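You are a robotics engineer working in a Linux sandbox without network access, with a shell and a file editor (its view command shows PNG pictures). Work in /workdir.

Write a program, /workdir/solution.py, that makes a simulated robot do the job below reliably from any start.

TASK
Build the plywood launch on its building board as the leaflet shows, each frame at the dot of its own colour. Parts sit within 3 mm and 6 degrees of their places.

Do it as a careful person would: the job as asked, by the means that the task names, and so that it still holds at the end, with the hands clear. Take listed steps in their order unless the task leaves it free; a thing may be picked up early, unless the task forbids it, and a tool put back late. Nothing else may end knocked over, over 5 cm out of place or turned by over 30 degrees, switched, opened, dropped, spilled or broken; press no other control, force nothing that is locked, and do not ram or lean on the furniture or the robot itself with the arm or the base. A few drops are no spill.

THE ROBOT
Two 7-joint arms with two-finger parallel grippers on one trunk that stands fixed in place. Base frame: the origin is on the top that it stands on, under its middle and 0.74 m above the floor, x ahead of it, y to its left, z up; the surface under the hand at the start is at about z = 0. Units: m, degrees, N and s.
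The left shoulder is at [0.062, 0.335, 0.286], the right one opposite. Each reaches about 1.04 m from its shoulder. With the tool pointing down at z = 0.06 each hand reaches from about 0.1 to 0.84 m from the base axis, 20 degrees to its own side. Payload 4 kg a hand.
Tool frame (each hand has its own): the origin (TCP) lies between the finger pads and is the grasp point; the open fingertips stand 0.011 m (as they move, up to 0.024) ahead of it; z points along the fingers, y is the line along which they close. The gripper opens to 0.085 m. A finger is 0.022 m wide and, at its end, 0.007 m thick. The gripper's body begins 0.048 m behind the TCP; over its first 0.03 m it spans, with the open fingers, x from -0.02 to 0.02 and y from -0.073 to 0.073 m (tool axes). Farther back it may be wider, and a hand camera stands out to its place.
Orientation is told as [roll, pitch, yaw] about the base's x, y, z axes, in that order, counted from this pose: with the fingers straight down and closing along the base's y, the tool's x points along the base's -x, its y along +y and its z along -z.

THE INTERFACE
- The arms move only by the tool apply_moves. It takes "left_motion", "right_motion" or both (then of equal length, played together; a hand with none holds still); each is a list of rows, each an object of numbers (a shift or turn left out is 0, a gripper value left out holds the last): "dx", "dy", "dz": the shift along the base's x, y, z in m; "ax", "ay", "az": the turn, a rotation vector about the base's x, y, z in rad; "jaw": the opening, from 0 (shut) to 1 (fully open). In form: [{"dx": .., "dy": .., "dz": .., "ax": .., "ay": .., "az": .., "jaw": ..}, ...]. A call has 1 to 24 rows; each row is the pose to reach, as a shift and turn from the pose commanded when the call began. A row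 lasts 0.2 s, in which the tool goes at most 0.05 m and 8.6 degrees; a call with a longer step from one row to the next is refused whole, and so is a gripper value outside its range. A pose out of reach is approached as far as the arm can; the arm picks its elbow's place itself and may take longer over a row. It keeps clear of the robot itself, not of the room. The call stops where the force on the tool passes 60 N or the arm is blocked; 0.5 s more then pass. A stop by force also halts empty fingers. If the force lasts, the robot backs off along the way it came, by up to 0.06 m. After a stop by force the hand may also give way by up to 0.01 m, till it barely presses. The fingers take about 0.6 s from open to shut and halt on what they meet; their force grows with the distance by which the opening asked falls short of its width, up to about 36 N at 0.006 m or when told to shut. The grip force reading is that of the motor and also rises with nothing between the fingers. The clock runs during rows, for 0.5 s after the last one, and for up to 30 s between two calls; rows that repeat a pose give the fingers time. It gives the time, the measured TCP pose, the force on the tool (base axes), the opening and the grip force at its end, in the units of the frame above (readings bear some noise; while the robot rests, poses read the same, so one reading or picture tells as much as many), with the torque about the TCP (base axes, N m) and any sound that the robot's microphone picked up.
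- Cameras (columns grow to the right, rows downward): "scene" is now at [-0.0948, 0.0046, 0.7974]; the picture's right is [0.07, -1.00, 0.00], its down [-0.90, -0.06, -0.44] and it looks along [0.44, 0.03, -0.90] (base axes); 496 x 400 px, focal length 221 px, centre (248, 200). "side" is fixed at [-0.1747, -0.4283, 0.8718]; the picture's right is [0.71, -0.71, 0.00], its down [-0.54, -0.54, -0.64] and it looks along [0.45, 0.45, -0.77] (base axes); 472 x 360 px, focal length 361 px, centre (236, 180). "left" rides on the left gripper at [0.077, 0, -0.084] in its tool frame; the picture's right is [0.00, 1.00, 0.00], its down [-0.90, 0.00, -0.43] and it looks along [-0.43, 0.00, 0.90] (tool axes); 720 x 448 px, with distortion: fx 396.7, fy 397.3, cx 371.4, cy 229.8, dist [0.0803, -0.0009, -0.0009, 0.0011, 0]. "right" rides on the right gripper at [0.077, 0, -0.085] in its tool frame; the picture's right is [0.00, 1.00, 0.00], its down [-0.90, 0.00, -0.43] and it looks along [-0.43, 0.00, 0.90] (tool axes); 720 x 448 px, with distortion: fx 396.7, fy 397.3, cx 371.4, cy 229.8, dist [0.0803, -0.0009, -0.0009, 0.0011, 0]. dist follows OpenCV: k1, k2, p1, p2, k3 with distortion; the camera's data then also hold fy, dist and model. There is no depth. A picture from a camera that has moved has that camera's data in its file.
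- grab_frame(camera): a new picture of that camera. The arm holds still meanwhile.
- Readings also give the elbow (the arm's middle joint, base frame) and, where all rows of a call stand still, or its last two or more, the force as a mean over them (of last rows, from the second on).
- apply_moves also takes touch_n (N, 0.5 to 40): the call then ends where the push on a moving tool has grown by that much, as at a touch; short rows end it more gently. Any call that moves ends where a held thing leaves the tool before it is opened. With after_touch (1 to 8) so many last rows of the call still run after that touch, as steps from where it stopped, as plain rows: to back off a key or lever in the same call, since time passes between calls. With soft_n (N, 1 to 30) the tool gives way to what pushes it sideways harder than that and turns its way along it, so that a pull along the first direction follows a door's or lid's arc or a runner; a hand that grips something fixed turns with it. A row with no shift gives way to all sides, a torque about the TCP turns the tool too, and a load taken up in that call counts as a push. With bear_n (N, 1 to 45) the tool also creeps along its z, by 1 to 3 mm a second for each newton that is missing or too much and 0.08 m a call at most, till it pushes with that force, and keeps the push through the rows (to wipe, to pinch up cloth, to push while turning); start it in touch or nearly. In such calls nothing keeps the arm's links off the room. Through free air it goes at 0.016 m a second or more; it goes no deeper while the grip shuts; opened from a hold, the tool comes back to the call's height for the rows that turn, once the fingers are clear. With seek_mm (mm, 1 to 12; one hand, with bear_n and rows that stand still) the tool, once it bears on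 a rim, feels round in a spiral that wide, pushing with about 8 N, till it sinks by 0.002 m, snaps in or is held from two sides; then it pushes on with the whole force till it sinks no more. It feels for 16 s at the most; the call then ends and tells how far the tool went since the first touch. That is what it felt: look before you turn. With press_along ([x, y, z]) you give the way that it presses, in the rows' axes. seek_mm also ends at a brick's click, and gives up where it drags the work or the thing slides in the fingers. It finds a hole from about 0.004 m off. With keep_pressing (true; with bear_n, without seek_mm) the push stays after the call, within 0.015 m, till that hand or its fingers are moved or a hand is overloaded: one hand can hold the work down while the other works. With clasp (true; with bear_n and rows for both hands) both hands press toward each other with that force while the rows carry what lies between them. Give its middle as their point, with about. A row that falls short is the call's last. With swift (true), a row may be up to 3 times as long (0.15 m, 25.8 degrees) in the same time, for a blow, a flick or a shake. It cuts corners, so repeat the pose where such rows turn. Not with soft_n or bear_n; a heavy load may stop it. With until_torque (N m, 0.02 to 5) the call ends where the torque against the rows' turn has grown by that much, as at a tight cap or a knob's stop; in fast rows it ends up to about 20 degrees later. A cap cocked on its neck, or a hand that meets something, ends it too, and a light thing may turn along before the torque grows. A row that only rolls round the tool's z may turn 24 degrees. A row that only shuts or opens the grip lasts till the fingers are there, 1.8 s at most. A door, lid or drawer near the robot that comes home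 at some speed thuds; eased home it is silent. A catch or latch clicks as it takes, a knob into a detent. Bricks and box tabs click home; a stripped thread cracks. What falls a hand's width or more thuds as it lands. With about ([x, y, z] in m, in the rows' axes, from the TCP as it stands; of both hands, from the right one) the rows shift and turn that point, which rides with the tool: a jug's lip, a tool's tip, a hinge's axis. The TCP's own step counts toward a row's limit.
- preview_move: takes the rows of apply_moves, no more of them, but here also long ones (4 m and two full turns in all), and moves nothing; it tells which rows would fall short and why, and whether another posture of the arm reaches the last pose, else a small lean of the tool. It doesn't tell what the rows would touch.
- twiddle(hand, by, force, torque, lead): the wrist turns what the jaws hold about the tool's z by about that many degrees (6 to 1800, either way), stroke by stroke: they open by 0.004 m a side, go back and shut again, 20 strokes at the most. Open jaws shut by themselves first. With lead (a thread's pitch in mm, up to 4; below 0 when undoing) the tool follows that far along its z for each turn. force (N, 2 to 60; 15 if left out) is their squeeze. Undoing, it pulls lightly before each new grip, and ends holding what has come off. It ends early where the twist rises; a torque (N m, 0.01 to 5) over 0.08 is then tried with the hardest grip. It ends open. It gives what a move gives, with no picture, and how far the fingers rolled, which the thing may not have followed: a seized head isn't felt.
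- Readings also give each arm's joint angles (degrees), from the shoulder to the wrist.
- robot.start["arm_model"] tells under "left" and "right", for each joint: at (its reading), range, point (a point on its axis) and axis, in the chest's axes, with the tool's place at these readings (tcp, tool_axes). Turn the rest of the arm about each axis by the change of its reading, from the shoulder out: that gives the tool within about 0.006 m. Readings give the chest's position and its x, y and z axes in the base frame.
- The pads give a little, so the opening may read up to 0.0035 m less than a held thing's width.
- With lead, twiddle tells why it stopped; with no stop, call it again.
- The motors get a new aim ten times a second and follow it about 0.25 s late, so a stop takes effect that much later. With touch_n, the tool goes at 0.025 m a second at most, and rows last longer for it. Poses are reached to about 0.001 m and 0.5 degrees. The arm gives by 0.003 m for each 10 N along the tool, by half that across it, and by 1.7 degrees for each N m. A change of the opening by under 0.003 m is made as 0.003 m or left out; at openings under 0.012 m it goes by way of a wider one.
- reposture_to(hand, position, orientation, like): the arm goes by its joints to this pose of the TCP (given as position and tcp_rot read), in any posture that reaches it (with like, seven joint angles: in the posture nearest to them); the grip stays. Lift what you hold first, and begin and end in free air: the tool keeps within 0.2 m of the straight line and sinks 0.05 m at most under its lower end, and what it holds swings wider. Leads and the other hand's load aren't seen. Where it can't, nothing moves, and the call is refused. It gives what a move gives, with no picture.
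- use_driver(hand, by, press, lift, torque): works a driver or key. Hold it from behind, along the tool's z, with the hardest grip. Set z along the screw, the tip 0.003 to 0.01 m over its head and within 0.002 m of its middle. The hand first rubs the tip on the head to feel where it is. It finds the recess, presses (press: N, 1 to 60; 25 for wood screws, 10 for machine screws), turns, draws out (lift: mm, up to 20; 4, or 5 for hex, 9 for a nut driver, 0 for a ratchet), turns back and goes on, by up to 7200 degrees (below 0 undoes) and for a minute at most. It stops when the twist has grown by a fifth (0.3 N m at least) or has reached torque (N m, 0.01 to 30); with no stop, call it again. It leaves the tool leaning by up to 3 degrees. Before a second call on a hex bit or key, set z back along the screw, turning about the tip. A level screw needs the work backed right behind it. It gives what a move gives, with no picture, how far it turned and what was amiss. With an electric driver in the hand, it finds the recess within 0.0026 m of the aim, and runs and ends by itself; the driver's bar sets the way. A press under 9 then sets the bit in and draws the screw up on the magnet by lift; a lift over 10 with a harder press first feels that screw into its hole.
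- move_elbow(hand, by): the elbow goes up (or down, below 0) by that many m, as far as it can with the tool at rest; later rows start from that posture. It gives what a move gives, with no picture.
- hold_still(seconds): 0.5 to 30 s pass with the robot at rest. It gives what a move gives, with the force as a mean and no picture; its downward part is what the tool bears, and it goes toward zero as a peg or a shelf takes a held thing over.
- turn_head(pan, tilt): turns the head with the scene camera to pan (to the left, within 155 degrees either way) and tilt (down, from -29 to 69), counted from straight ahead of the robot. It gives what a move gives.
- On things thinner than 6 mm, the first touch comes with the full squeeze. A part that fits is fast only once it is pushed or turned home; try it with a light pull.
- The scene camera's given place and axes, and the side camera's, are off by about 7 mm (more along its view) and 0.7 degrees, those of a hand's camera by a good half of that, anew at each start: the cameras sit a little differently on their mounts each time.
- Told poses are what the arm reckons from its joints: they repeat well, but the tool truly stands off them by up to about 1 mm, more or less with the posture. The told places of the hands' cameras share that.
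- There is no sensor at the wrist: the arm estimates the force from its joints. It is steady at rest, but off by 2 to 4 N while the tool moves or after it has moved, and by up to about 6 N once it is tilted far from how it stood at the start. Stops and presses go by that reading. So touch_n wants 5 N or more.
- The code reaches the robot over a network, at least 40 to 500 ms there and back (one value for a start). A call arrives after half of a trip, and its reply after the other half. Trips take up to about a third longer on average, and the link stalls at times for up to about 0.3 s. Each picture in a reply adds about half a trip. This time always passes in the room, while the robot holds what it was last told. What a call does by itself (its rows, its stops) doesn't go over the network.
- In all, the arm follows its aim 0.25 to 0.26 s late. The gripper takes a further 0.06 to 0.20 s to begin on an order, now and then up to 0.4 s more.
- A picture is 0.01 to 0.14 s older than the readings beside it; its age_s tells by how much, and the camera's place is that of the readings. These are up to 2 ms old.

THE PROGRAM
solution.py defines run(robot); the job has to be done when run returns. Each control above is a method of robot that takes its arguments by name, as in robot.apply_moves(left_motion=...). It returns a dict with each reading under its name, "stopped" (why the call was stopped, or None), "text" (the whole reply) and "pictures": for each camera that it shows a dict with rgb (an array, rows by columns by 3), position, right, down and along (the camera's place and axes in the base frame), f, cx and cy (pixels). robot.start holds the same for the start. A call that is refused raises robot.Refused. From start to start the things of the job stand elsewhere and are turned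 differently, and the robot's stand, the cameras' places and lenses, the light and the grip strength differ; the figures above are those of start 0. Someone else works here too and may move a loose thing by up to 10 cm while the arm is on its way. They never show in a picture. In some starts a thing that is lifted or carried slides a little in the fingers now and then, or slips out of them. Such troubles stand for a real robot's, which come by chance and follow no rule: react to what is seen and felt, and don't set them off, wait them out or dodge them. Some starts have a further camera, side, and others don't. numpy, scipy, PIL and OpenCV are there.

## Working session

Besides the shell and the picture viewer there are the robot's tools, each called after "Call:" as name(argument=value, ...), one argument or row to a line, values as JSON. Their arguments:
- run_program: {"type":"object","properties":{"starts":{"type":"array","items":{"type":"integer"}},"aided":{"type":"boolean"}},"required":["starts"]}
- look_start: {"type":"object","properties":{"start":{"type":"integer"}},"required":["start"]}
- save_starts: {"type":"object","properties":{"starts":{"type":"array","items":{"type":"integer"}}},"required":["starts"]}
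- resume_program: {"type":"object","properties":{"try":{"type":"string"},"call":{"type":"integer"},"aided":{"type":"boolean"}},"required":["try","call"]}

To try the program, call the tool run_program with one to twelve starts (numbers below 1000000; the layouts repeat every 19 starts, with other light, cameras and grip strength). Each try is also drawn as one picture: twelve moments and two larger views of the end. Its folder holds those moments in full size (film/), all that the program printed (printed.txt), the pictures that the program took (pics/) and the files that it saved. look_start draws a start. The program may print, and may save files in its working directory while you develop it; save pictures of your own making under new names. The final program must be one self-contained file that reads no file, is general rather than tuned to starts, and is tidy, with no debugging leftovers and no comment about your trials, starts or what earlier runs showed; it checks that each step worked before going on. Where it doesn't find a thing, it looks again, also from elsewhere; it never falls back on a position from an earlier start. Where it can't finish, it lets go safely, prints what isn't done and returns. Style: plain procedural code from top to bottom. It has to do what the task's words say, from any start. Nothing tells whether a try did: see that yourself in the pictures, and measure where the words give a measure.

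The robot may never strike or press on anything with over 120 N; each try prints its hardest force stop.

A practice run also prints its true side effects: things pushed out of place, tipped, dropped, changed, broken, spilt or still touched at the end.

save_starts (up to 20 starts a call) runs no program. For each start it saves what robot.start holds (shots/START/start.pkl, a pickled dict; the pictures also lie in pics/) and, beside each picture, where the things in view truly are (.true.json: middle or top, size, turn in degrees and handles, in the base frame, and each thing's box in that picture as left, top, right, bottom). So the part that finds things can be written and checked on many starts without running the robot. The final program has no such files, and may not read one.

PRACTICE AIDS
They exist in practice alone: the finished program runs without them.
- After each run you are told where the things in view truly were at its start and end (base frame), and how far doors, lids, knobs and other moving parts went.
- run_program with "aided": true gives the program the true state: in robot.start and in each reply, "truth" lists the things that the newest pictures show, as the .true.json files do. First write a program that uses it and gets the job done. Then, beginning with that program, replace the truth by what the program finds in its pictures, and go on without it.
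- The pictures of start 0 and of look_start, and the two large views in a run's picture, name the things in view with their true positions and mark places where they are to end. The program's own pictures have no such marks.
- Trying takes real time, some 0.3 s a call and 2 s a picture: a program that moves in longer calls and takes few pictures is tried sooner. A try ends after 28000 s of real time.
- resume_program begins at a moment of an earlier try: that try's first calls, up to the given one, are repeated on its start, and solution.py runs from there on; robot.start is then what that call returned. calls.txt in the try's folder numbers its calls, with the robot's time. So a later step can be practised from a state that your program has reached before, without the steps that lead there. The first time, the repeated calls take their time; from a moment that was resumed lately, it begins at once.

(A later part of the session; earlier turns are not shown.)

```bash
cd /workdir && cat p4_arm.py p5_see.py
```

```text
# ---------------------------------------------------------------- what the program knows as it goes

HANDS = ("left", "right")
cell = {}


class Trouble(Exception):
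    """A step that didn't work out."""


class Blocked(Trouble):
    """A move that the arm can't make."""


def other(hand):
    return HANDS[1 - HANDS.index(hand)]


def tool_pose(hand):
    reading = cell["reading"]
    rotation = Rotation.from_euler("xyz", reading[hand + "_tcp_rot"], degrees=True).as_matrix()
    return pose(reading[hand + "_position"], rotation) @ TOOL_DOWN


def joints(hand):
    return np.array(cell["reading"][hand + "_joint angles"], float)


def opening(hand):
    return float(np.clip(cell["reading"][hand + "_opening"], 0, FULL_OPENING))


# ---------------------------------------------------------------- the arms' kinematics

def arm_chain(hand, angles):
    """For rows of joint angles: a point on each joint's axis, the axes, and the tool's pose."""
    start = cell["start"]
    model = start["arm_model"][hand]
    turns = np.radians(angles - model["at"])
    R = np.tile(np.array(start["chest axes"], float).T, (len(angles), 1, 1))
    p = np.tile(np.array(start["chest position"], float), (len(angles), 1))
    points, axes = [], []
    for k, (point, axis) in enumerate(zip(np.array(model["point"]), unit(np.array(model["axis"])))):
        points.append(R @ point + p)
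        axes.append(R @ axis)
        R = R @ Rotation.from_rotvec(turns[:, k, None] * axis).as_matrix()
        p = points[-1] - R @ point
    tools = np.tile(np.eye(4), (len(angles), 1, 1))
    tools[:, :3, :3] = R @ np.array(model["tool_axes"]).T
    tools[:, :3, 3] = R @ np.array(model["tcp"]) + p
    return np.stack(points, 1), np.stack(axes, 1), tools


def shoulder(hand):
    start = cell["start"]
    return start["chest position"] + np.array(start["arm_model"][hand]["point"][0]) @ start["chest axes"]


def reach(hand, angles, goal, rounds=12):
    """From each row of joint angles, the least change that brings the tool to the goal; and whether it got there."""
    angles = np.array(angles, float)
    for _ in range(rounds):
        points, axes, tools = arm_chain(hand, angles)
        miss = np.c_[goal[:3, 3] - tools[:, :3, 3],
                     0.3 * Rotation.from_matrix(goal[:3, :3] @ tools[:, :3, :3].transpose(0, 2, 1)).as_rotvec()]
        there = np.linalg.norm(miss, axis=1) < 0.3 * MM
        if there.all():
            break
        J = np.concatenate([np.cross(axes, tools[:, None, :3, 3] - points), 0.3 * axes], 2)
        step = (J @ np.linalg.solve(J.transpose(0, 2, 1) @ J + 1e-4 * np.eye(6), miss[..., None]))[..., 0]
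        angles += np.degrees(step / np.maximum(1, abs(step).max(1, keepdims=True) / 0.6))
    return angles, there


def joint_room(hand, angles):
    """Degrees to spare at the tightest joint; the joints that turn about the links count less."""
    limits = np.array(cell["start"]["arm_model"][hand]["range"])
    return (np.minimum(angles - limits[:, 0], limits[:, 1] - angles) * [0.4, 1, 0.4, 2, 0.4, 1, 0.4]).min(1)


def arm_balls(points):
    """Middles and radii of balls that cover the arm from the shoulder to the wrist's last joint."""
    links = [(1, 3, (0, 0.25, 0.5, 0.75)), (3, 5, (0, 0.25, 0.5, 0.75)), (5, 6, (0, 0.35, 0.7, 1))]
    middles = [points[:, a] + t * (points[:, b] - points[:, a]) for a, b, steps in links for t in steps]
    return np.stack(middles, 1), np.array([65, 55, 50, 55, 70, 50, 45, 45, 60, 45, 42, 42]) * MM


# ---------------------------------------------------------------- the room

def to_segment(points, a, b):
    a, b = np.array(a, float), np.array(b, float)
    t = np.clip((points - a) @ (b - a) / ((b - a) @ (b - a)), 0, 1)
    return length(points - a - t[..., None] * (b - a))


def to_box(points, low, high):
    inside = np.minimum(points - low, high - points)
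    return length(np.minimum(inside, 0)) - np.maximum(least(inside), 0)


def to_furniture(points):
    """Distance to the two walls and to the leaflets that stand behind the building board."""
    x, y, _ = np.moveaxis(carry(inv(cell["board"]), points), -1, 0)
    room = np.minimum(x + 0.44, 0.505 - y)
    for leaflet in cell["leaflets"]:
        x, y, z = np.moveaxis(carry(inv(leaflet), points), -1, 0)
        beside, before = abs(x) - 0.213, np.maximum(0.498 * z - 0.867 * (y + 0.003), z - 0.268)
        room = np.minimum(room, np.where((beside > 0) & (before > 0), np.hypot(beside, before), np.maximum(beside, before)))
    return room


def to_column(points, hand):
    foot = shoulder(hand)
    return np.minimum(to_segment(points, (*foot[:2], 0), (*foot[:2], 0.2)) - 0.048,
                      length(points - (*foot[:2], 0.286)) - 0.068)


def to_robot(points, hand, rivals=None):
    """Distance to the head's post and to the other arm, as it stands or else in any of the rival postures."""
    post = np.minimum(to_segment(points, (-0.01, 0, 0.09), (-0.12, 0, 0.8)) - 0.03,
                      to_box(points, np.array([-0.07, -0.045, 0]), np.array([0.07, 0.045, 0.095])))
    room = np.minimum(post, to_column(points, other(hand)))
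    hand_balls = np.array([(0, 0, 0, 35), (0, 0, -45, 70), (0, 0, -120, 58), (65, 0, -110, 52), (55, 0, -155, 60)]) * MM
    places, _, tools = arm_chain(other(hand), np.array([joints(other(hand))] if rivals is None else rivals))
    middles, radii = arm_balls(places)
    for arm, tool in zip(middles, tools):
        gaps = cdist(points.reshape(-1, 3), np.r_[arm, carry(tool, hand_balls[:, :3])]) - np.r_[radii, hand_balls[:, 3]]
        room = np.minimum(room, least(gaps).reshape(room.shape))
    return room


def arm_room(hand, angles, load, rivals=None):
    """For rows of joint angles, the room (m) about the arm and about the points that ride with the tool."""
    points, _, tools = arm_chain(hand, angles)
    middles, radii = arm_balls(points)
    arm = np.minimum(np.minimum(to_furniture(middles), to_robot(middles, hand, rivals)), middles[..., 2] - 0.09)
    arm[:, 6:] = np.minimum(arm[:, 6:], to_column(middles[:, 6:], hand))
    riders = load @ tools[:, :3, :3].transpose(0, 2, 1) + tools[:, None, :3, 3]
    about = np.minimum(np.minimum(to_furniture(riders), to_robot(riders, hand, rivals)), to_column(riders, hand))
    return np.minimum((arm - radii)[:, 1:].min(1), about.min(1))


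def best_posture(hand, goals, load, rivals=None, margin=0.009):
    """Joint angles at the first of the goals from which the arm goes best along all of them, and their cost."""
    side = 1 if hand == "left" else -1
    to_wrist = carry(goals[0], (0, 0, -0.31)) - shoulder(hand)
    bearing = np.degrees(np.arctan2(to_wrist[1], to_wrist[0]))
    last = side * (heading(goals[0] @ TOOL_DOWN) - bearing)
    seeds = [(-side * bearing + k * swing, 15 + 0.4 * abs(swing), swing, 105, 0, 60, 180 - last)
             for swing in (-75, -50, -25, -10, 0, 10, 25, 50, 75) for k in (0.4, 0.9)]
    angles, good = reach(hand, seeds, goals[0], 16)
    first = angles = (angles[good] + 180) % 360 - 180
    cost = np.zeros(len(first))
    for goal in goals:
        if not len(first):
            break
        angles, there = reach(hand, angles, goal)
        spare, room = joint_room(hand, angles), arm_room(hand, angles, load, rivals)
        elbow = arm_chain(hand, angles)[0][:, 3, 2]
        cost = np.maximum(cost, 0.1 * np.maximum(15 - spare, 0) + 60 * np.maximum(0.04 - room, 0) + 3 * (0.71 - elbow)
                          + 0.003 * abs(angles[:, 2]))
        good = there & (spare > 4) & (room > margin)
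        first, angles, cost = first[good], angles[good], cost[good]
    return (first[np.argmin(cost)], cost.min()) if len(first) else (None, np.inf)


# ---------------------------------------------------------------- things on the bench

def obstacles(without=None):
    """All that stands on the bench, as (shape, pose)."""
    return cell["fixtures"] + [(SHAPES[thing["kind"]], thing["pose"]) for thing in cell["things"]
                               if thing["pose"] is not None and thing is not without]


def cloud(things):
    return np.concatenate([carry(T, model["skin"]) for model, T in things] + [np.zeros((0, 3))])


def skyline():
    """A function that gives the height of the highest thing within about 3 cm of points."""
    def index(points):
        return tuple(np.moveaxis(np.clip((points[..., :2] + 1) / 0.01, 0, 199).astype(int), -1, 0))

    points = cloud(obstacles())
    heights = np.full((200, 200), 0.05 if cell["fixtures"] else 0.11, np.float32)
    np.maximum.at(heights, index(points), points[:, 2])
    heights = cv2.dilate(heights, np.ones((7, 7)))
    return lambda places: heights[index(places)]


def hand_room(tool, width, points):
    """The distance from the hand at this pose and opening to the bench or the nearest of the points."""
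    local = carry(inv(tool), points)
    local = local[(abs(local[:, 0]) < 0.13) & (abs(local[:, 1]) < 0.1) & (local[:, 2] < 0.055)]
    room = min(0.03, carry(tool, hand_corners(width))[:, 2].min() + 0.002)
    for b in hand_boxes(width) * MM:
        margin = max(room, 0)
        near = (local[:, 2] < b[5] + margin) & (local[:, 0] > b[0] - margin) & (local[:, 0] < b[1] + margin)
        room = to_box(local[near], b[0::2], b[1::2]).min(initial=room)
    return room


def load_with(width, kind=None, in_hand=None):
    """Points of a hand and of the part that it holds, in the tool's frame."""
    if kind is None:
        return hand_corners(width)
    own = SHAPES[kind]["points"]
    return np.r_[hand_corners(width), carry(in_hand, own[::max(1, len(own) // 60)])]


def load_of(hand):
    thing = cell["held"].get(hand, {})
    return load_with(opening(hand), thing.get("kind"), thing.get("in hand"))


# ---------------------------------------------------------------- moving

def holds(hand):
    """Whether the fingers stand about as far apart as the part that they took is wide."""
    width = cell["held"][hand]["width"]
    return width - min(0.005, 0.7 * width) < opening(hand) < width + 0.004


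def send(command, **arguments):
    try:
        cell["reading"] = getattr(cell["robot"], command)(**arguments)
    except cell["robot"].Refused as refusal:
        raise Blocked(f"{command} was refused: {refusal}") from None
    for hand in list(cell["held"]):
        if not holds(hand):
            thing = cell["held"].pop(hand)
            thing["last"], thing["pose"] = (tool_pose(hand) @ thing["in hand"])[:3, 3], None
            note("LOST", cell["reading"]["stopped"], opening(hand), brief(tool_pose(hand)))  # DEV
            send("hold_still", seconds=1)
            note("then", cell["reading"]["stopped"], opening(hand))  # DEV
            raise Trouble(f"the {thing['kind']} slipped out of the fingers")
    return cell["reading"]


def rows_to(hand, goal, step):
    now = tool_pose(hand)
    way = np.r_[goal[:3, 3] - now[:3, 3], Rotation.from_matrix(goal[:3, :3] @ now[:3, :3].T).as_rotvec()]
    count = int(np.ceil(max(min(np.linalg.norm(way[:3]) / step, 24), np.linalg.norm(way[3:]) / 0.12, 1)))
    return [dict(zip(("dx", "dy", "dz", "ax", "ay", "az"), (way * k / count).tolist())) for k in range(1, count + 1)]


def move(hand, goal, step=0.03, **options):
    """A short, straight move of the tool."""
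    return send("apply_moves", **{hand + "_motion": rows_to(hand, goal, step)}, **options)


def check_arrived(hand, goal):
    distance, angle = difference(tool_pose(hand), goal)
    if distance > 0.006 or angle > 3:
        note("SHORT", "%.1f mm %.1f deg" % (distance * 1e3, angle), cell["reading"]["text"][:300])  # DEV
        raise Blocked(f"the {hand} hand didn't get there ({cell['reading']['stopped'] or 'out of reach'})")


def move_freely(hand, goal, step=0.03):
    move(hand, goal, step)
    check_arrived(hand, goal)


def move_exactly(hand, goal):
    """A move that is made good till the readings agree with the goal."""
    for _ in range(3):
        move_freely(hand, goal, 0.01)
        distance, angle = difference(tool_pose(hand), goal)
        if distance < 0.0003 and angle < 0.2:
            break


def set_opening(hand, width):
    send("apply_moves", **{hand + "_motion": [{"jaw": float(np.clip(width / FULL_OPENING, 0, 1))}] * 2})


def headroom(hand, angles, load, heights):
    """For rows of joint angles, how far the points that ride with the tool are above the things on the bench."""
    tools = arm_chain(hand, angles)[2]
    riders = load @ tools[:, :3, :3].transpose(0, 2, 1) + tools[:, None, :3, 3]
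    return (riders[..., 2] - heights(riders)).min(1)


def way_is_clear(hand, start, end, load, heights):
    """Whether the arm can go straight by its joints between two postures."""
    angles = np.linspace(start, end, max(3, int(abs(end - start).max() / 4)))
    tcp = arm_chain(hand, angles)[2][:, :3, 3]
    if to_segment(tcp, tcp[0], tcp[-1] + 1e-6).max() > 0.15 or tcp[:, 2].min() < min(tcp[[0, -1], 2]) - 0.035:
        return False
    if headroom(hand, angles, load, heights).min() < 0.018:
        return False
    room = arm_room(hand, angles, load)
    return bool((room > np.minimum(0.025, np.minimum(room[0], room[-1]) - 0.002)).all())


def ladder(hand, T, start, load, heights):
    """(Pose, posture) pairs above a pose of the tool, clear of all things, that it can go straight to: right up, else aslant."""
    needed = min(arm_room(hand, start[None], load)[0] - 0.002, 0.009)
    lowest = min(headroom(hand, start[None], load, heights)[0] - 0.001, 0.02)
    for way in [UP] + [carry(turn("z", yaw), (0.8, 0, 1)) for yaw in range(0, 360, 45)]:
        rungs, angles = [], start
        for rise in np.arange(0, 0.3, 0.025):
            [angles], [there] = reach(hand, [angles], shift(*rise * way) @ T)
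            above = headroom(hand, angles[None], load, heights)[0]
            if not there or joint_room(hand, angles[None])[0] < 1 or arm_room(hand, angles[None], load)[0] < needed or above < lowest:
                break
            if above > 0.02:
                rungs.append((shift(*rise * way) @ T, angles))
        if rungs:
            return rungs[:1] + rungs[1:6:2]
    return []


def plan_way(hand, goal, angles, barred):
    """The (pose, posture) pairs of a short way: straight up, on by the joints, and to straight above the goal."""
    load, heights, random = load_of(hand), skyline(), np.random.default_rng(len(barred))
    starts, ends = ladder(hand, tool_pose(hand), joints(hand), load, heights), ladder(hand, goal, angles, load, heights)
    if not starts or not ends:
        raise Blocked(f"the {hand} hand has no room to rise")
    between = starts[0][1] + random.uniform(-0.3, 1.3, (600, 1)).clip(0, 1) * (ends[0][1] - starts[0][1])
    between += random.normal(0, 1, (600, 7)) * random.uniform(0.3, 1, (600, 1)) * [35, 25, 25, 25, 25, 25, 30]
    good = ((joint_room(hand, between) > 6) & (arm_room(hand, between, load) > 0.04) & (headroom(hand, between, load, heights) > 0.04)
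            & (arm_chain(hand, between)[2][:, 2, 2] < 0.2))
    stops = starts + ends + [(arm_chain(hand, q[None])[2][0], q) for q in between[good][:80]]
    postures = np.array([q for _, q in stops])
    last = range(len(starts), len(starts) + len(ends))
    costs = abs(postures[:, None] - postures).max(2) + 40
    costs[:, last] += [200 * T[2, 3] for T, _ in ends]
    queue = [(200 * T[2, 3] + costs[k, last].min(), 200 * T[2, 3], [k]) for k, (T, _) in enumerate(starts)]
    reached = set()
    while queue:
        _, cost, way = heapq.heappop(queue)
        if way[-1] in reached or (len(way) > 1 and (any(abs(postures[way[-2:]] - leg).max() < 12 for leg in barred)
                                                    or not way_is_clear(hand, *postures[way[-2:]], load, heights))):
            continue
        if way[-1] in last:
            return [stops[k] for k in way]
        reached.add(way[-1])
        for k in set(range(len(starts), len(stops))) - reached:
            step = cost + costs[way[-1], k]
            heapq.heappush(queue, (step + (0 if k in last else costs[k, last].min()), step, way + [k]))
    raise Blocked(f"the {hand} arm has no clear way")


def travel(hand, goal, angles=None):
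    """Takes the tool up, over everything on the bench, and down to the goal."""
    if angles is None:
        angles = best_posture(hand, [goal], load_of(hand))[0]
    if angles is None:
        raise Blocked(f"the {hand} arm has no posture for the place")
    barred = []
    while len(barred) < 5:
        way = plan_way(hand, goal, angles, barred)
        if way[0][0][2, 3] > tool_pose(hand)[2, 3] + 0.003:
            move_freely(hand, way[0][0])
        for (_, before), (T, posture) in zip(way, way[1:]):
            rotation = Rotation.from_matrix(T[:3, :3] @ TOOL_DOWN[:3, :3]).as_euler("xyz", degrees=True)
            try:
                send("reposture_to", hand=hand, position=T[:3, 3].tolist(), orientation=rotation.tolist(), like=posture.tolist())
            except Blocked:
                note("refused", hand, np.round(before), np.round(posture))  # DEV
                barred.append(np.array([before, posture]))
                break
            check_arrived(hand, T)
        else:
            if way[-1][0][2, 3] > goal[2, 3] + 0.003:
                move_freely(hand, goal)
            return
    raise Blocked(f"the {hand} arm has no way that the robot takes")


def upright(position, yaw, lean=0):
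    """The tool pointing down; a lean above 0 tips the fingers toward the camera's side."""
    return pose(position) @ turn("z", yaw) @ turn("y", lean) @ TOOL_DOWN


def park(hand):
    """Takes the hand up and aside, out of the other arm's way."""
    if hand == "left":
        goal = upright((0.33, cell["board"][1, 3] + 0.28, 0.3), 180)
    else:
        goal = upright((0.27, -0.6, 0.3), 130)
    if difference(tool_pose(hand), goal)[0] > 0.02:
        travel(hand, goal)
    cell["parked"][hand] = joints(hand)


def alone(hand):
    """The other arm's posture as it will be when the hand works by itself."""
    return [cell["parked"][other(hand)]]


# ---------------------------------------------------------------- pictures

def as_view(camera, picture):
    u, _, v = np.linalg.svd(np.array([picture["right"], picture["down"], picture["along"]], float).T)
    view = {"camera": camera, "rgb": np.ascontiguousarray(picture["rgb"], np.uint8), "told": pose(picture["position"], u @ v),
            "K": np.array([[picture["f"], 0, picture["cx"]], [0, picture.get("fy", picture["f"]), picture["cy"]], [0, 0, 1.0]]),
            "dist": np.array(picture.get("dist", np.zeros(5)), float), "screens": []}
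    view["pose"] = view["told"] @ cell["mount"].get(camera, np.eye(4))
    return view


def blocked_pixels(view):
    """Where a hand's picture shows the robot, a leaflet or the room instead of the mat and what is on it."""
    hand, eye = view["camera"], view["pose"][:3, 3]
    h, w = view["rgb"].shape[:2]
    d = unit(rays(view, np.stack(np.meshgrid(np.arange(4, w, 8), np.arange(4, h, 8)), -1)))
    end = np.minimum(eye[2] / np.maximum(-d[:, 2], 1e-3), 1.0)
    ground = carry(inv(cell["board"]), eye + end[:, None] * d)
    far, hit = np.full(len(d), 0.05), (end > 0.99) | (ground[:, 0] < -0.42) | (abs(ground[:, 1] - 0.065) > 0.42)
    for _ in range(30):
        points = eye + far[:, None] * d
        room = np.minimum(np.minimum(to_furniture(points), to_robot(points, hand)), to_column(points, hand))
        hit |= room < 0.001
        far = np.minimum(far + np.maximum(room, 0.006), end)
    mask = cv2.resize(hit.reshape(-1, len(range(4, w, 8))).astype(np.uint8), (w, h), interpolation=cv2.INTER_NEAREST)
    return grown(mask | silhouette(view, view["screens"]), 3)


def take_picture(camera):
    view = as_view(camera, cell["robot"].grab_frame(camera=camera)["pictures"][camera])
    view["n"] = DEV.get("pics", 0)  # DEV
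    if camera in HANDS:
        view["tool"] = view["told"] @ inv(CAMERA_MOUNT)
        view["opening"] = opening(camera)
        view["screens"] = [(hand_shape(opening(camera)), view["tool"])]
        view["blocked"] = blocked_pixels(view)
    return view


def looking_at(point, distance, yaw, lean):
    """The tool's pose that puts the point in the middle of its camera's picture."""
    T = upright((0, 0, 0), yaw, lean)
    return pose(point - carry(T @ CAMERA_MOUNT, (0, 0, distance))) @ T


def spot_board(view):
    """The board's rough pose, as a bright oblong amid the green mat in the head's picture; None if there is none."""
    rgb = view["rgb"].astype(np.float32)
    light = np.minimum(rgb.min(2) / np.percentile(rgb.min(2), 99.5), 1)
    green = (rgb[..., 1] > 1.25 * rgb[..., 0]).astype(np.float32)
    grid = np.stack(np.meshgrid(np.arange(-0.6, 0.6, 0.003), np.arange(-0.35, 0.35, 0.003), [0.0]), -1)[:, :, 0]
    best = (0.9, None)
    for yaw in range(-130, -49, 2):
        places = carry(shift(0.33, 0, 0.012) @ turn("z", yaw), grid)
        pixels = project(view, places)
        bright, mat = sample(light, pixels), sample(green, pixels)
        merit = cv2.blur(bright - mat, (115, 41)) + (cv2.blur(mat, (127, 53)) * 127 * 53 - cv2.blur(mat, (117, 43)) * 117 * 43) / 1700
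        at = np.unravel_index(np.argmax(merit), merit.shape)
        if merit[at] > best[0]:
            best = (merit[at], pose(places[at] * [1, 1, 0]) @ turn("z", yaw) @ shift(-0.135))
    return best[1]


def calibrate(hand, views):
    """Finds how the hand's camera sits on its mount, and the board's pose, from pictures of the board."""
    board, model = cell["board"], SHAPES["board"]
    flat, share, _ = fit([(views[0], model, lambda x: board @ shift(0.135) @ nudge(np.r_[x[:3], 0, 0, x[3]]) @ shift(-0.135))],
                         [0.03, 0.03, 0.007, 0.04], [0.036, 0.036, 0.008, 0.05])
    board = board @ shift(0.135) @ nudge(np.r_[flat[:3], 0, 0, flat[3]]) @ shift(-0.135)
    seen = []
    for view in views:
        x, share, count = fit([(view, model, lambda x: board @ shift(0.135) @ nudge(x) @ shift(-0.135))],
                              [0.015] * 3 + [0.02] * 3, [0.018, 0.018, 0.006, 0, 0, 0.012])
        if share > 0.5 and count > 150:
            seen.append((view["told"], inv(view["pose"]) @ board @ shift(0.135) @ nudge(x) @ shift(-0.135), view))
    if len(seen) < 2:
        raise Trouble(f"the {hand} camera didn't see the board well")
    board = pose(board[:3, 3] * [1, 1, 0], board[:3, :3])
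    spreads = np.array([0.005] * 3 + [0.006] * 3 + [0.03, 0.03, 0.0003, 0.0005, 0.0005, 0.04])
    corners = np.array([(x, y, 0.012) for x in (-0.04, 0.31) for y in (-0.065, 0.065)])

    def misses(x):
        return np.concatenate([(carry(told @ nudge(x[:6]) @ T, corners) - carry(board @ nudge(x[6:]), corners)).ravel() / 0.0007
                               for told, T, _ in seen] + [x / spreads])

    result = least_squares(misses, np.zeros(12), x_scale=spreads)
    cell["mount"][hand] = nudge(result.x[:6])
    return board @ nudge(result.x[6:])
```

```bash
cd /workdir && cat p6_find.py p6b_fallen.py
```

```text
# ---------------------------------------------------------------- finding things

# Lowest and highest redness, blueness and lightness: logarithms, with grey at 0 and the mat's lightness at 0.
COLOURS = {
    "wood": ((0.08, -0.65, -9), (0.5, -0.1, 9)), "brown": ((0.08, -0.65, -9), (0.6, -0.1, 0.2)),
    "red": ((0.45, -0.3, -9), (9, 0.25, 9)), "orange": ((0.15, -9, 0.1), (0.8, -0.3, 9)),
    "yellow": ((-0.1, -9, 0), (0.25, -0.5, 9)), "green": ((-9, -9, 0.1), (-0.25, -0.26, 9)),
    "blue": ((-9, 0.22, -9), (0, 9, 9)), "purple": ((0.1, 0.22, -9), (9, 9, 9)),
    "light": ((-0.15, -0.12, -0.1), (0.12, 0.15, 9)), "black": ((-0.22, -0.14, -9), (0.15, 0.15, 0.05)),
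    "not green": ((-0.25, -9, -9), (9, 9, 9)),
}

# For a thing that stands upright: its top's colour and height (mm), and the turn after which its outline is the same.
LOOKS = {
    "keel rack": ("not green", 4, 180), "frame rack": ("not green", 4, 180),
    "keel": ("wood", 30, 360), "stringer": ("brown", 12, 180),
    **{colour + " frame": (colour, 62, 180) for colour in STATIONS},
    "aft deck": ("wood", 4, 360), "fore deck": ("wood", 4, 360), "roof": ("red", 10, 180), "wheelhouse": ("light", 44, 180),
    "saddle": ("light", 22, 180), "funnel": ("black", 42, 0), "bollard": ("black", 15, 0), "mast": ("light", 76, 0),
}


def tints(view):
    if "tints" not in view:
        rgb = cv2.GaussianBlur(view["rgb"].astype(np.float32), (0, 0), 0.7) + 2
        mat = (rgb[..., 1] > 1.25 * rgb[..., 0]) & (rgb[..., 1] > 1.05 * rgb[..., 2]) & (view["blocked"] == 0)
        if mat.mean() > 0.03:
            cell["mat"][view["camera"]] = np.median(rgb[mat], 0)
        r, g, b = np.moveaxis(np.log(rgb / cell["mat"][view["camera"]]), -1, 0)
        view["tints"] = np.dstack([r - g - 0.46, b - g - 0.19, g])
    return view["tints"]


def plan_view(views, colour, known, middle, reach, step, z):
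    """A map from above of how much the level z shows the colour (1) or doesn't (-1), in all the views."""
    size = tuple(8 * int(2 * r / step / 8 + 1) for r in reach)
    x, y = np.meshgrid(*[m - r + (np.arange(n // 8) * 8 + 3.5) * step for m, r, n in zip(middle, reach, size)])
    places = np.stack([x, y, np.full(x.shape, z)], -1)
    total, weight, worst = np.zeros(size[::-1]), np.zeros(size[::-1]), np.ones(size[::-1])
    for view, taken in zip(views, known):
        pixels = cv2.resize(project(view, places).astype(np.float32), size)
        both = np.dstack([np.where(cv2.inRange(tints(view), *COLOURS[colour]), 1, -1) * (taken == 0), taken == 0]).astype(np.float32)
        shows, seen = np.moveaxis(cv2.remap(both, pixels, None, cv2.INTER_LINEAR), -1, 0)
        total, weight, worst = total + shows, weight + seen, np.minimum(worst, shows + 1 - seen)
    return (np.minimum(weight, 1) * (0.7 * total / np.maximum(weight, 1e-6) + 0.3 * worst)).astype(np.float32)


def likely_places(kind, rest, views, known, middle, reach):
    """The best few (merit, pose) at which the outline of the thing, resting so, fits the colours in the views."""
    colour, top, period = LOOKS[kind]
    step = 0.003 if kind.endswith(("rack", "deck")) else 0.0015
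    chart = plan_view(views, colour, known, middle, reach, step, carry(rest, (0, 0, top * MM))[2])
    radius = np.linalg.norm(carry(rest, SHAPES[kind]["points"])[:, :2], axis=1).max()
    half = int(radius / step) + 6
    merit, yaws = np.full(chart.shape, -9.0), np.zeros(chart.shape)
    for yaw in np.linspace(0, period, 1 + int(np.radians(period) * radius / step / 2), endpoint=False):
        T = turn("z", yaw) @ rest
        fine = paint(np.zeros((6 * half + 3,) * 2, np.uint8), SHAPES[kind]["solids"][:1], lambda p: 3 * (carry(T, p)[:, :2] / step + half) + 1)
        inside, around = [cv2.resize(m.astype(np.float32), (2 * half + 1,) * 2, interpolation=cv2.INTER_AREA)
                          for m in (fine, grown(fine, 11) - grown(fine, 3))]
        match = cv2.filter2D(chart, -1, 0.6 * inside / inside.sum() - 0.4 * around / around.sum(), borderType=cv2.BORDER_CONSTANT)
        yaws[match > merit] = yaw
        merit = np.maximum(merit, match)
    places = []
    while len(places) < 4 and merit.max() > 0.3:
        r, c = np.unravel_index(np.argmax(merit), merit.shape)
        T = shift(*(middle[:2] - reach + step * np.array([c, r]))) @ turn("z", yaws[r, c]) @ rest
        places.append((merit[r, c], T))
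        taken = paint(np.zeros(merit.shape, np.uint8), SHAPES[kind]["solids"][:1], lambda p: (carry(T, p)[:, :2] - middle[:2] + reach) / step)
        taken[r, c] = 1
        merit[grown(taken, 4) > 0] = -9
    return places


def settle(kind, T, views, screens, ranges):
    """A resting thing's pose, fitted to its edges, and the share of them that the views show."""
    model = SHAPES[kind]
    views = [view for view in views if len(edges_in_view(view, model, T, screens)[0]) > 20]
    if not views:
        return T, 0.0
    spreads = np.maximum(ranges, [0, 0, 0.0004, 0.003, 0.003, 1e-6])
    level = pose(T[:3, 3]) @ turn("z", heading(T))

    def place(x):
        return level @ nudge(x) @ inv(level) @ T

    x, share, _ = fit([(view, model, place) for view in views], spreads, ranges, screens)
    return place(x), share


def leeway(kind):
    """How far a thing may lie from a first guess, along and about its axes."""
    if kind == "stringer":
        return np.array([0.012, 0.003, 0.007, 0, 0.06, 0.02])
    if kind == "keel":
        return np.array([0.025, 0.004, 0, 0, 0, 0.015])
    return np.array([0.005, 0.005, 0, 0, 0, 0.04 if LOOKS[kind][2] else 0])


def bow_first(T, views, screens):
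    """How clearly the views show the wheelhouse's dark windows and doors as at this pose (below 0: as turned round)."""
    dark = np.array([(25.1, y, 31) for y in (-13.5, 0, 13.5)] + [(-15, y, z) for y in (-22.1, 22.1) for z in (9, 16)]) * MM
    contrast = 0
    for view in views:
        for way, sign in ((T, -1), (T @ turn("z", 180), 1)):
            points, wall = carry(way, dark), carry(way, dark * [1, 1, 0] + [0, 0, 0.041])
            pixels = project(view, np.stack([points, wall]))
            seen = in_picture(view, pixels, 2).all(0) & (np.linalg.norm(pixels[0] - pixels[1], axis=1) > 500 * np.linalg.norm(points - wall, axis=1))
            for places in (points, wall):
                seen &= ~hidden(view["pose"][:3, 3], places, [(SHAPES["wheelhouse"], T)] + view["screens"] + screens)
            lightness = sample(tints(view), pixels)[..., 2]
            contrast += sign * np.minimum(lightness[0] - lightness[1], 0)[seen].sum()
    return contrast


def find(kind, views, rests, others, middle, reach, slots=()):
    """Looks for a thing in the pictures, within reach (x, y) of the middle and in the slots; gives its pose and how sure that is."""
    masked = others + (cell["fixtures"] if LOOKS[kind][0] in ("light", "black", "not green") else [])
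    known = [view["blocked"] | grown(silhouette(view, masked), 1) for view in views]
    places = [place for rest in rests for place in likely_places(kind, rest, views, known, middle, np.array(reach))]
    places = sorted(places, key=lambda place: -place[0])[:4] + [(0.4, T) for T in slots]
    if kind == "keel":
        places = places[:2] + [(merit, T @ turn("z", 180)) for merit, T in places[:2]]
    best, sure = None, 0.0
    for merit, T in places:
        if merit > sure:
            T, share = settle(kind, T, views, others + cell["fixtures"], leeway(kind))
            if merit * share > sure:
                best, sure = T, merit * share
    return best, sure


# ---------------------------------------------------------------- finding a part that may lie any way round

# Mean and spread of redness, blueness and lightness.
PAINTS = {
    "mat": ((-0.48, -0.19, -0.1), (0.1, 0.06, 0.35)), "cream": ((0.02, -0.06, 0.6), (0.05, 0.05, 0.2)),
    "grey": ((-0.02, 0.03, 0), (0.035, 0.035, 0.25)), "planks": ((0.3, -0.41, 0.15), (0.06, 0.06, 0.25)),
    "wood": ((0.22, -0.35, -0.05), (0.09, 0.12, 0.45)), "light": ((-0.04, -0.06, 0.05), (0.09, 0.08, 0.5)),
    "black": ((-0.08, -0.04, -0.9), (0.16, 0.11, 0.5)), "red": ((0.95, 0.03, -0.4), (0.25, 0.1, 0.5)),
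    "orange": ((0.45, -1.1, -0.2), (0.2, 0.4, 0.5)),
}
SURFACES = {"board": "cream", "keel rack": "grey", "frame rack": "grey", "aft deck": "planks", "fore deck": "planks"}
PART_PAINTS = {"saddle": ["light"], "aft deck": ["wood", "light"], "fore deck": ["wood", "light"], "wheelhouse": ["light", "black"],
               "roof": ["red"], "funnel": ["orange", "black"], "bollard": ["black"], "mast": ["wood", "light"]}


def likeness(view, paint_name):
    """For each pixel, the logarithm of how likely the paint is to look so."""
    mean, spread = np.array(PAINTS[paint_name], np.float32)
    return np.maximum(-0.5 * length((tints(view) - mean) / spread) ** 2 - np.log(spread).sum(), 0.5)


def evidence(view, kind, others):
    """For each pixel, whether it shows the part (1) or the surface that would else be there (-1); 0 where it can't tell."""
    own = functools.reduce(np.maximum, [likeness(view, name) for name in PART_PAINTS.get(kind, ["wood"])])
    chart = np.clip((own - likeness(view, "mat")) / 3, -1, 1)
    for model, T in sorted(others, key=lambda thing: thing[1][2, 3] > 0.06 and thing[1][2, 3] or thing[1][2, 3] + 0.001):
        paints = [name for known, name in SURFACES.items() if SHAPES[known] is model]
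        chart[grown(silhouette(view, [(model, T)]), 2) > 0] = 0
        if paints:
            top, rest = [silhouette(view, [({"solids": solids}, T)]) for solids in (model["solids"][:1], model["solids"][1:])]
            bare = grown(rest | (1 - top), 2) == 0
            chart[bare] = np.clip((own - likeness(view, paints[0]))[bare] / 3, -1, 1)
    chart[view["blocked"] > 0] = 0
    chart[[0, 1, 2, -1]] = chart[:, [0, -1]] = 0
    return chart.astype(np.float32)


def inner_points(model, count, random):
    """Points spread through the solids of a shape."""
    points = []
    for solid in model["solids"]:
        low, high = np.r_[solid["from"].min(0), solid["z"][0]], np.r_[solid["from"].max(0), solid["z"][1]]
        inside = random.uniform(low, high, (int(1e6 * np.sort(high - low)[1:].prod()) + 100, 3))
        points.append(carry(inv(solid["into"]), inside[within(solid, inside[:, :2])]))
    return random.permutation(np.concatenate(points))[:count]


def coverage(views, charts, points, R, p):
    """For rows of rotations and positions, the evidence that a body of these points covers in the views."""
    sides = points.std(0).prod() / points.std(0)
    places, total = points @ R.transpose(0, 2, 1) + p[:, None], 0
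    for view, chart in zip(views, charts):
        sight = np.einsum("nij,ni->nj", R, unit(view["pose"][:3, 3] - p))
        total = total + length(sight * unit(sides)) * sample(chart, project(view, places)).mean(1)
    return total / len(views)


def likely_poses(kind, views, charts, middle, reach):
    """(Merit, pose, whether it lies on a face) of the distinct poses that cover the evidence best, by a random search."""
    random, model = np.random.default_rng(len(views)), SHAPES[kind]
    points = inner_points(model, 100, random)
    centre = (model["points"].min(0) + model["points"].max(0)) / 2
    points, corners = points - centre, model["points"][ConvexHull(model["points"]).vertices] - centre
    radius = length(corners).max()
    axes = [np.arange(m - r, m + r, 0.005) for m, r in zip(middle, reach)] + [np.arange(0.003, 0.15, 0.007)]
    cells = np.stack(np.meshgrid(*axes), -1).reshape(-1, len(axes[2]), 3)
    blurred = [cv2.GaussianBlur(chart, (0, 0), 2.5) for chart in charts]
    merit = np.maximum(sum(sample(chart, project(view, cells)) for view, chart in zip(views, blurred)), 1e-3).astype(float).ravel() ** 5
    count = 16000
    faces, ways = ConvexHull(corners).equations, unit(random.normal(size=(count, 3)))
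    flat = np.arange(count) % 2 == 0
    ups = -faces[np.argmax(ways @ faces[:, :3].T / -faces[:, 3], 1), :3]
    ups = unit(ups + random.normal(size=(count, 3)) * (~flat * random.uniform(0, 0.6, count))[:, None])
    ahead = unit(np.cross(ups, random.normal(size=(count, 3))))
    R = np.stack([ahead, np.cross(ups, ahead), ups], 1)
    p = cells.reshape(-1, 3)[random.choice(len(merit), count, p=merit / merit.sum())] - np.einsum("nij,nj->ni", R, random.choice(points, count))

    def score(R, p, charts, count):
        p[:, 2] = np.maximum(p[:, 2], -(R[:, 2] @ corners.T).min(1))
        return coverage(views, charts, points[:count], R, p)

    for size, keep, step, maps in ((40, 1600, 0.006, blurred), (60, 600, 0.004, blurred), (100, 300, 0.002, charts)):
        merit = score(R, p, maps, size)
        best = np.concatenate([family[np.argsort(-merit[family])[:keep // 2]] for family in (np.flatnonzero(flat), np.flatnonzero(~flat))])
        R, p, flat, merit = R[best], p[best], flat[best], merit[best]
        for _ in range(24000 // keep):
            moves = random.normal(size=(keep, 6)) * step * random.uniform(0, 1, (keep, 6)) ** 2 * 2
            moves[flat, 3:5] = 0
            about = Rotation.from_rotvec(moves[:, 3:] / radius).as_matrix()
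            spin = Rotation.from_rotvec(~flat[:, None] * random.normal(size=(keep, 3)) * step * 30 * (points.std(0) / points.std(0).max()) ** 4)
            R1, p1 = about @ R @ spin.as_matrix(), p + moves[:, :3]
            tried = score(R1, p1, maps, size)
            better = tried > merit
            R[better], p[better], merit[better] = R1[better], p1[better], tried[better]
    period, poses, marks = FITS[kind][0], [], []
    for k in np.argsort(-merit):
        x, z = R[k, :, 0], R[k, :, 2]
        mark = np.r_[p[k] / 0.01, 3 * z, 3 * x * (period == 360), 2 * np.outer(x, x).ravel() * (period == 180), 2 * flat[k]]
        if merit[k] > 0.6 * merit.max() > 0 and all(length(mark - seen) > 1 for seen in marks):
            marks.append(mark)
            poses.append((merit[k], pose(p[k], R[k]) @ pose(-centre), flat[k]))
    return poses


def refine(kind, T, views, screens, flat, leeway):
    """A part's pose fitted to its edges in all six ways, the share of the edge points that the views show, and their number."""
    model = SHAPES[kind]
    about = T @ pose((model["points"].min(0) + model["points"].max(0)) / 2)
    size = np.ptp(model["points"], axis=0) / 2
    turns = leeway / np.sqrt(size @ size - size ** 2) * [1, 1, FITS[kind][0] > 0]
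    if flat:
        about, turns = pose(about[:3, 3]), np.array([0, 0, leeway / length(size)])

    def place(x):
        return about @ nudge(x) @ inv(about) @ T

    ranges = np.r_[[leeway] * 3, turns]
    x, share, count = fit([(view, model, place) for view in views], np.maximum(ranges, 0.002), ranges, screens)
    return place(x), share, count


def find_fallen(kind, views, others, middle, reach):
    """Looks for a part, lying in any way, within reach (x, y) of the middle; gives its pose and how sure that is."""
    charts = [evidence(view, kind, others) for view in views]
    poses = likely_poses(kind, views, charts, middle, reach)
    best = (0, None, 0.0)
    for merit, T, flat in [item for item in poses if item[2]][:12] + [item for item in poses if not item[2]][:12]:
        T, share, count = refine(kind, T, views, others, flat, 0.003)
        covered = sum(chart[silhouette(view, [(SHAPES[kind], T)]) > 0].sum() for view, chart in zip(views, charts))
        worth = max(covered, 0) * count * (share - 0.3) * (1 + 0.1 * flat)
        DEV.setdefault("tried", []).append((worth, merit, covered, share, count, flat, T))  # DEV
        if worth > best[0]:
            best = (worth, T, share)
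    return best[1:]
```

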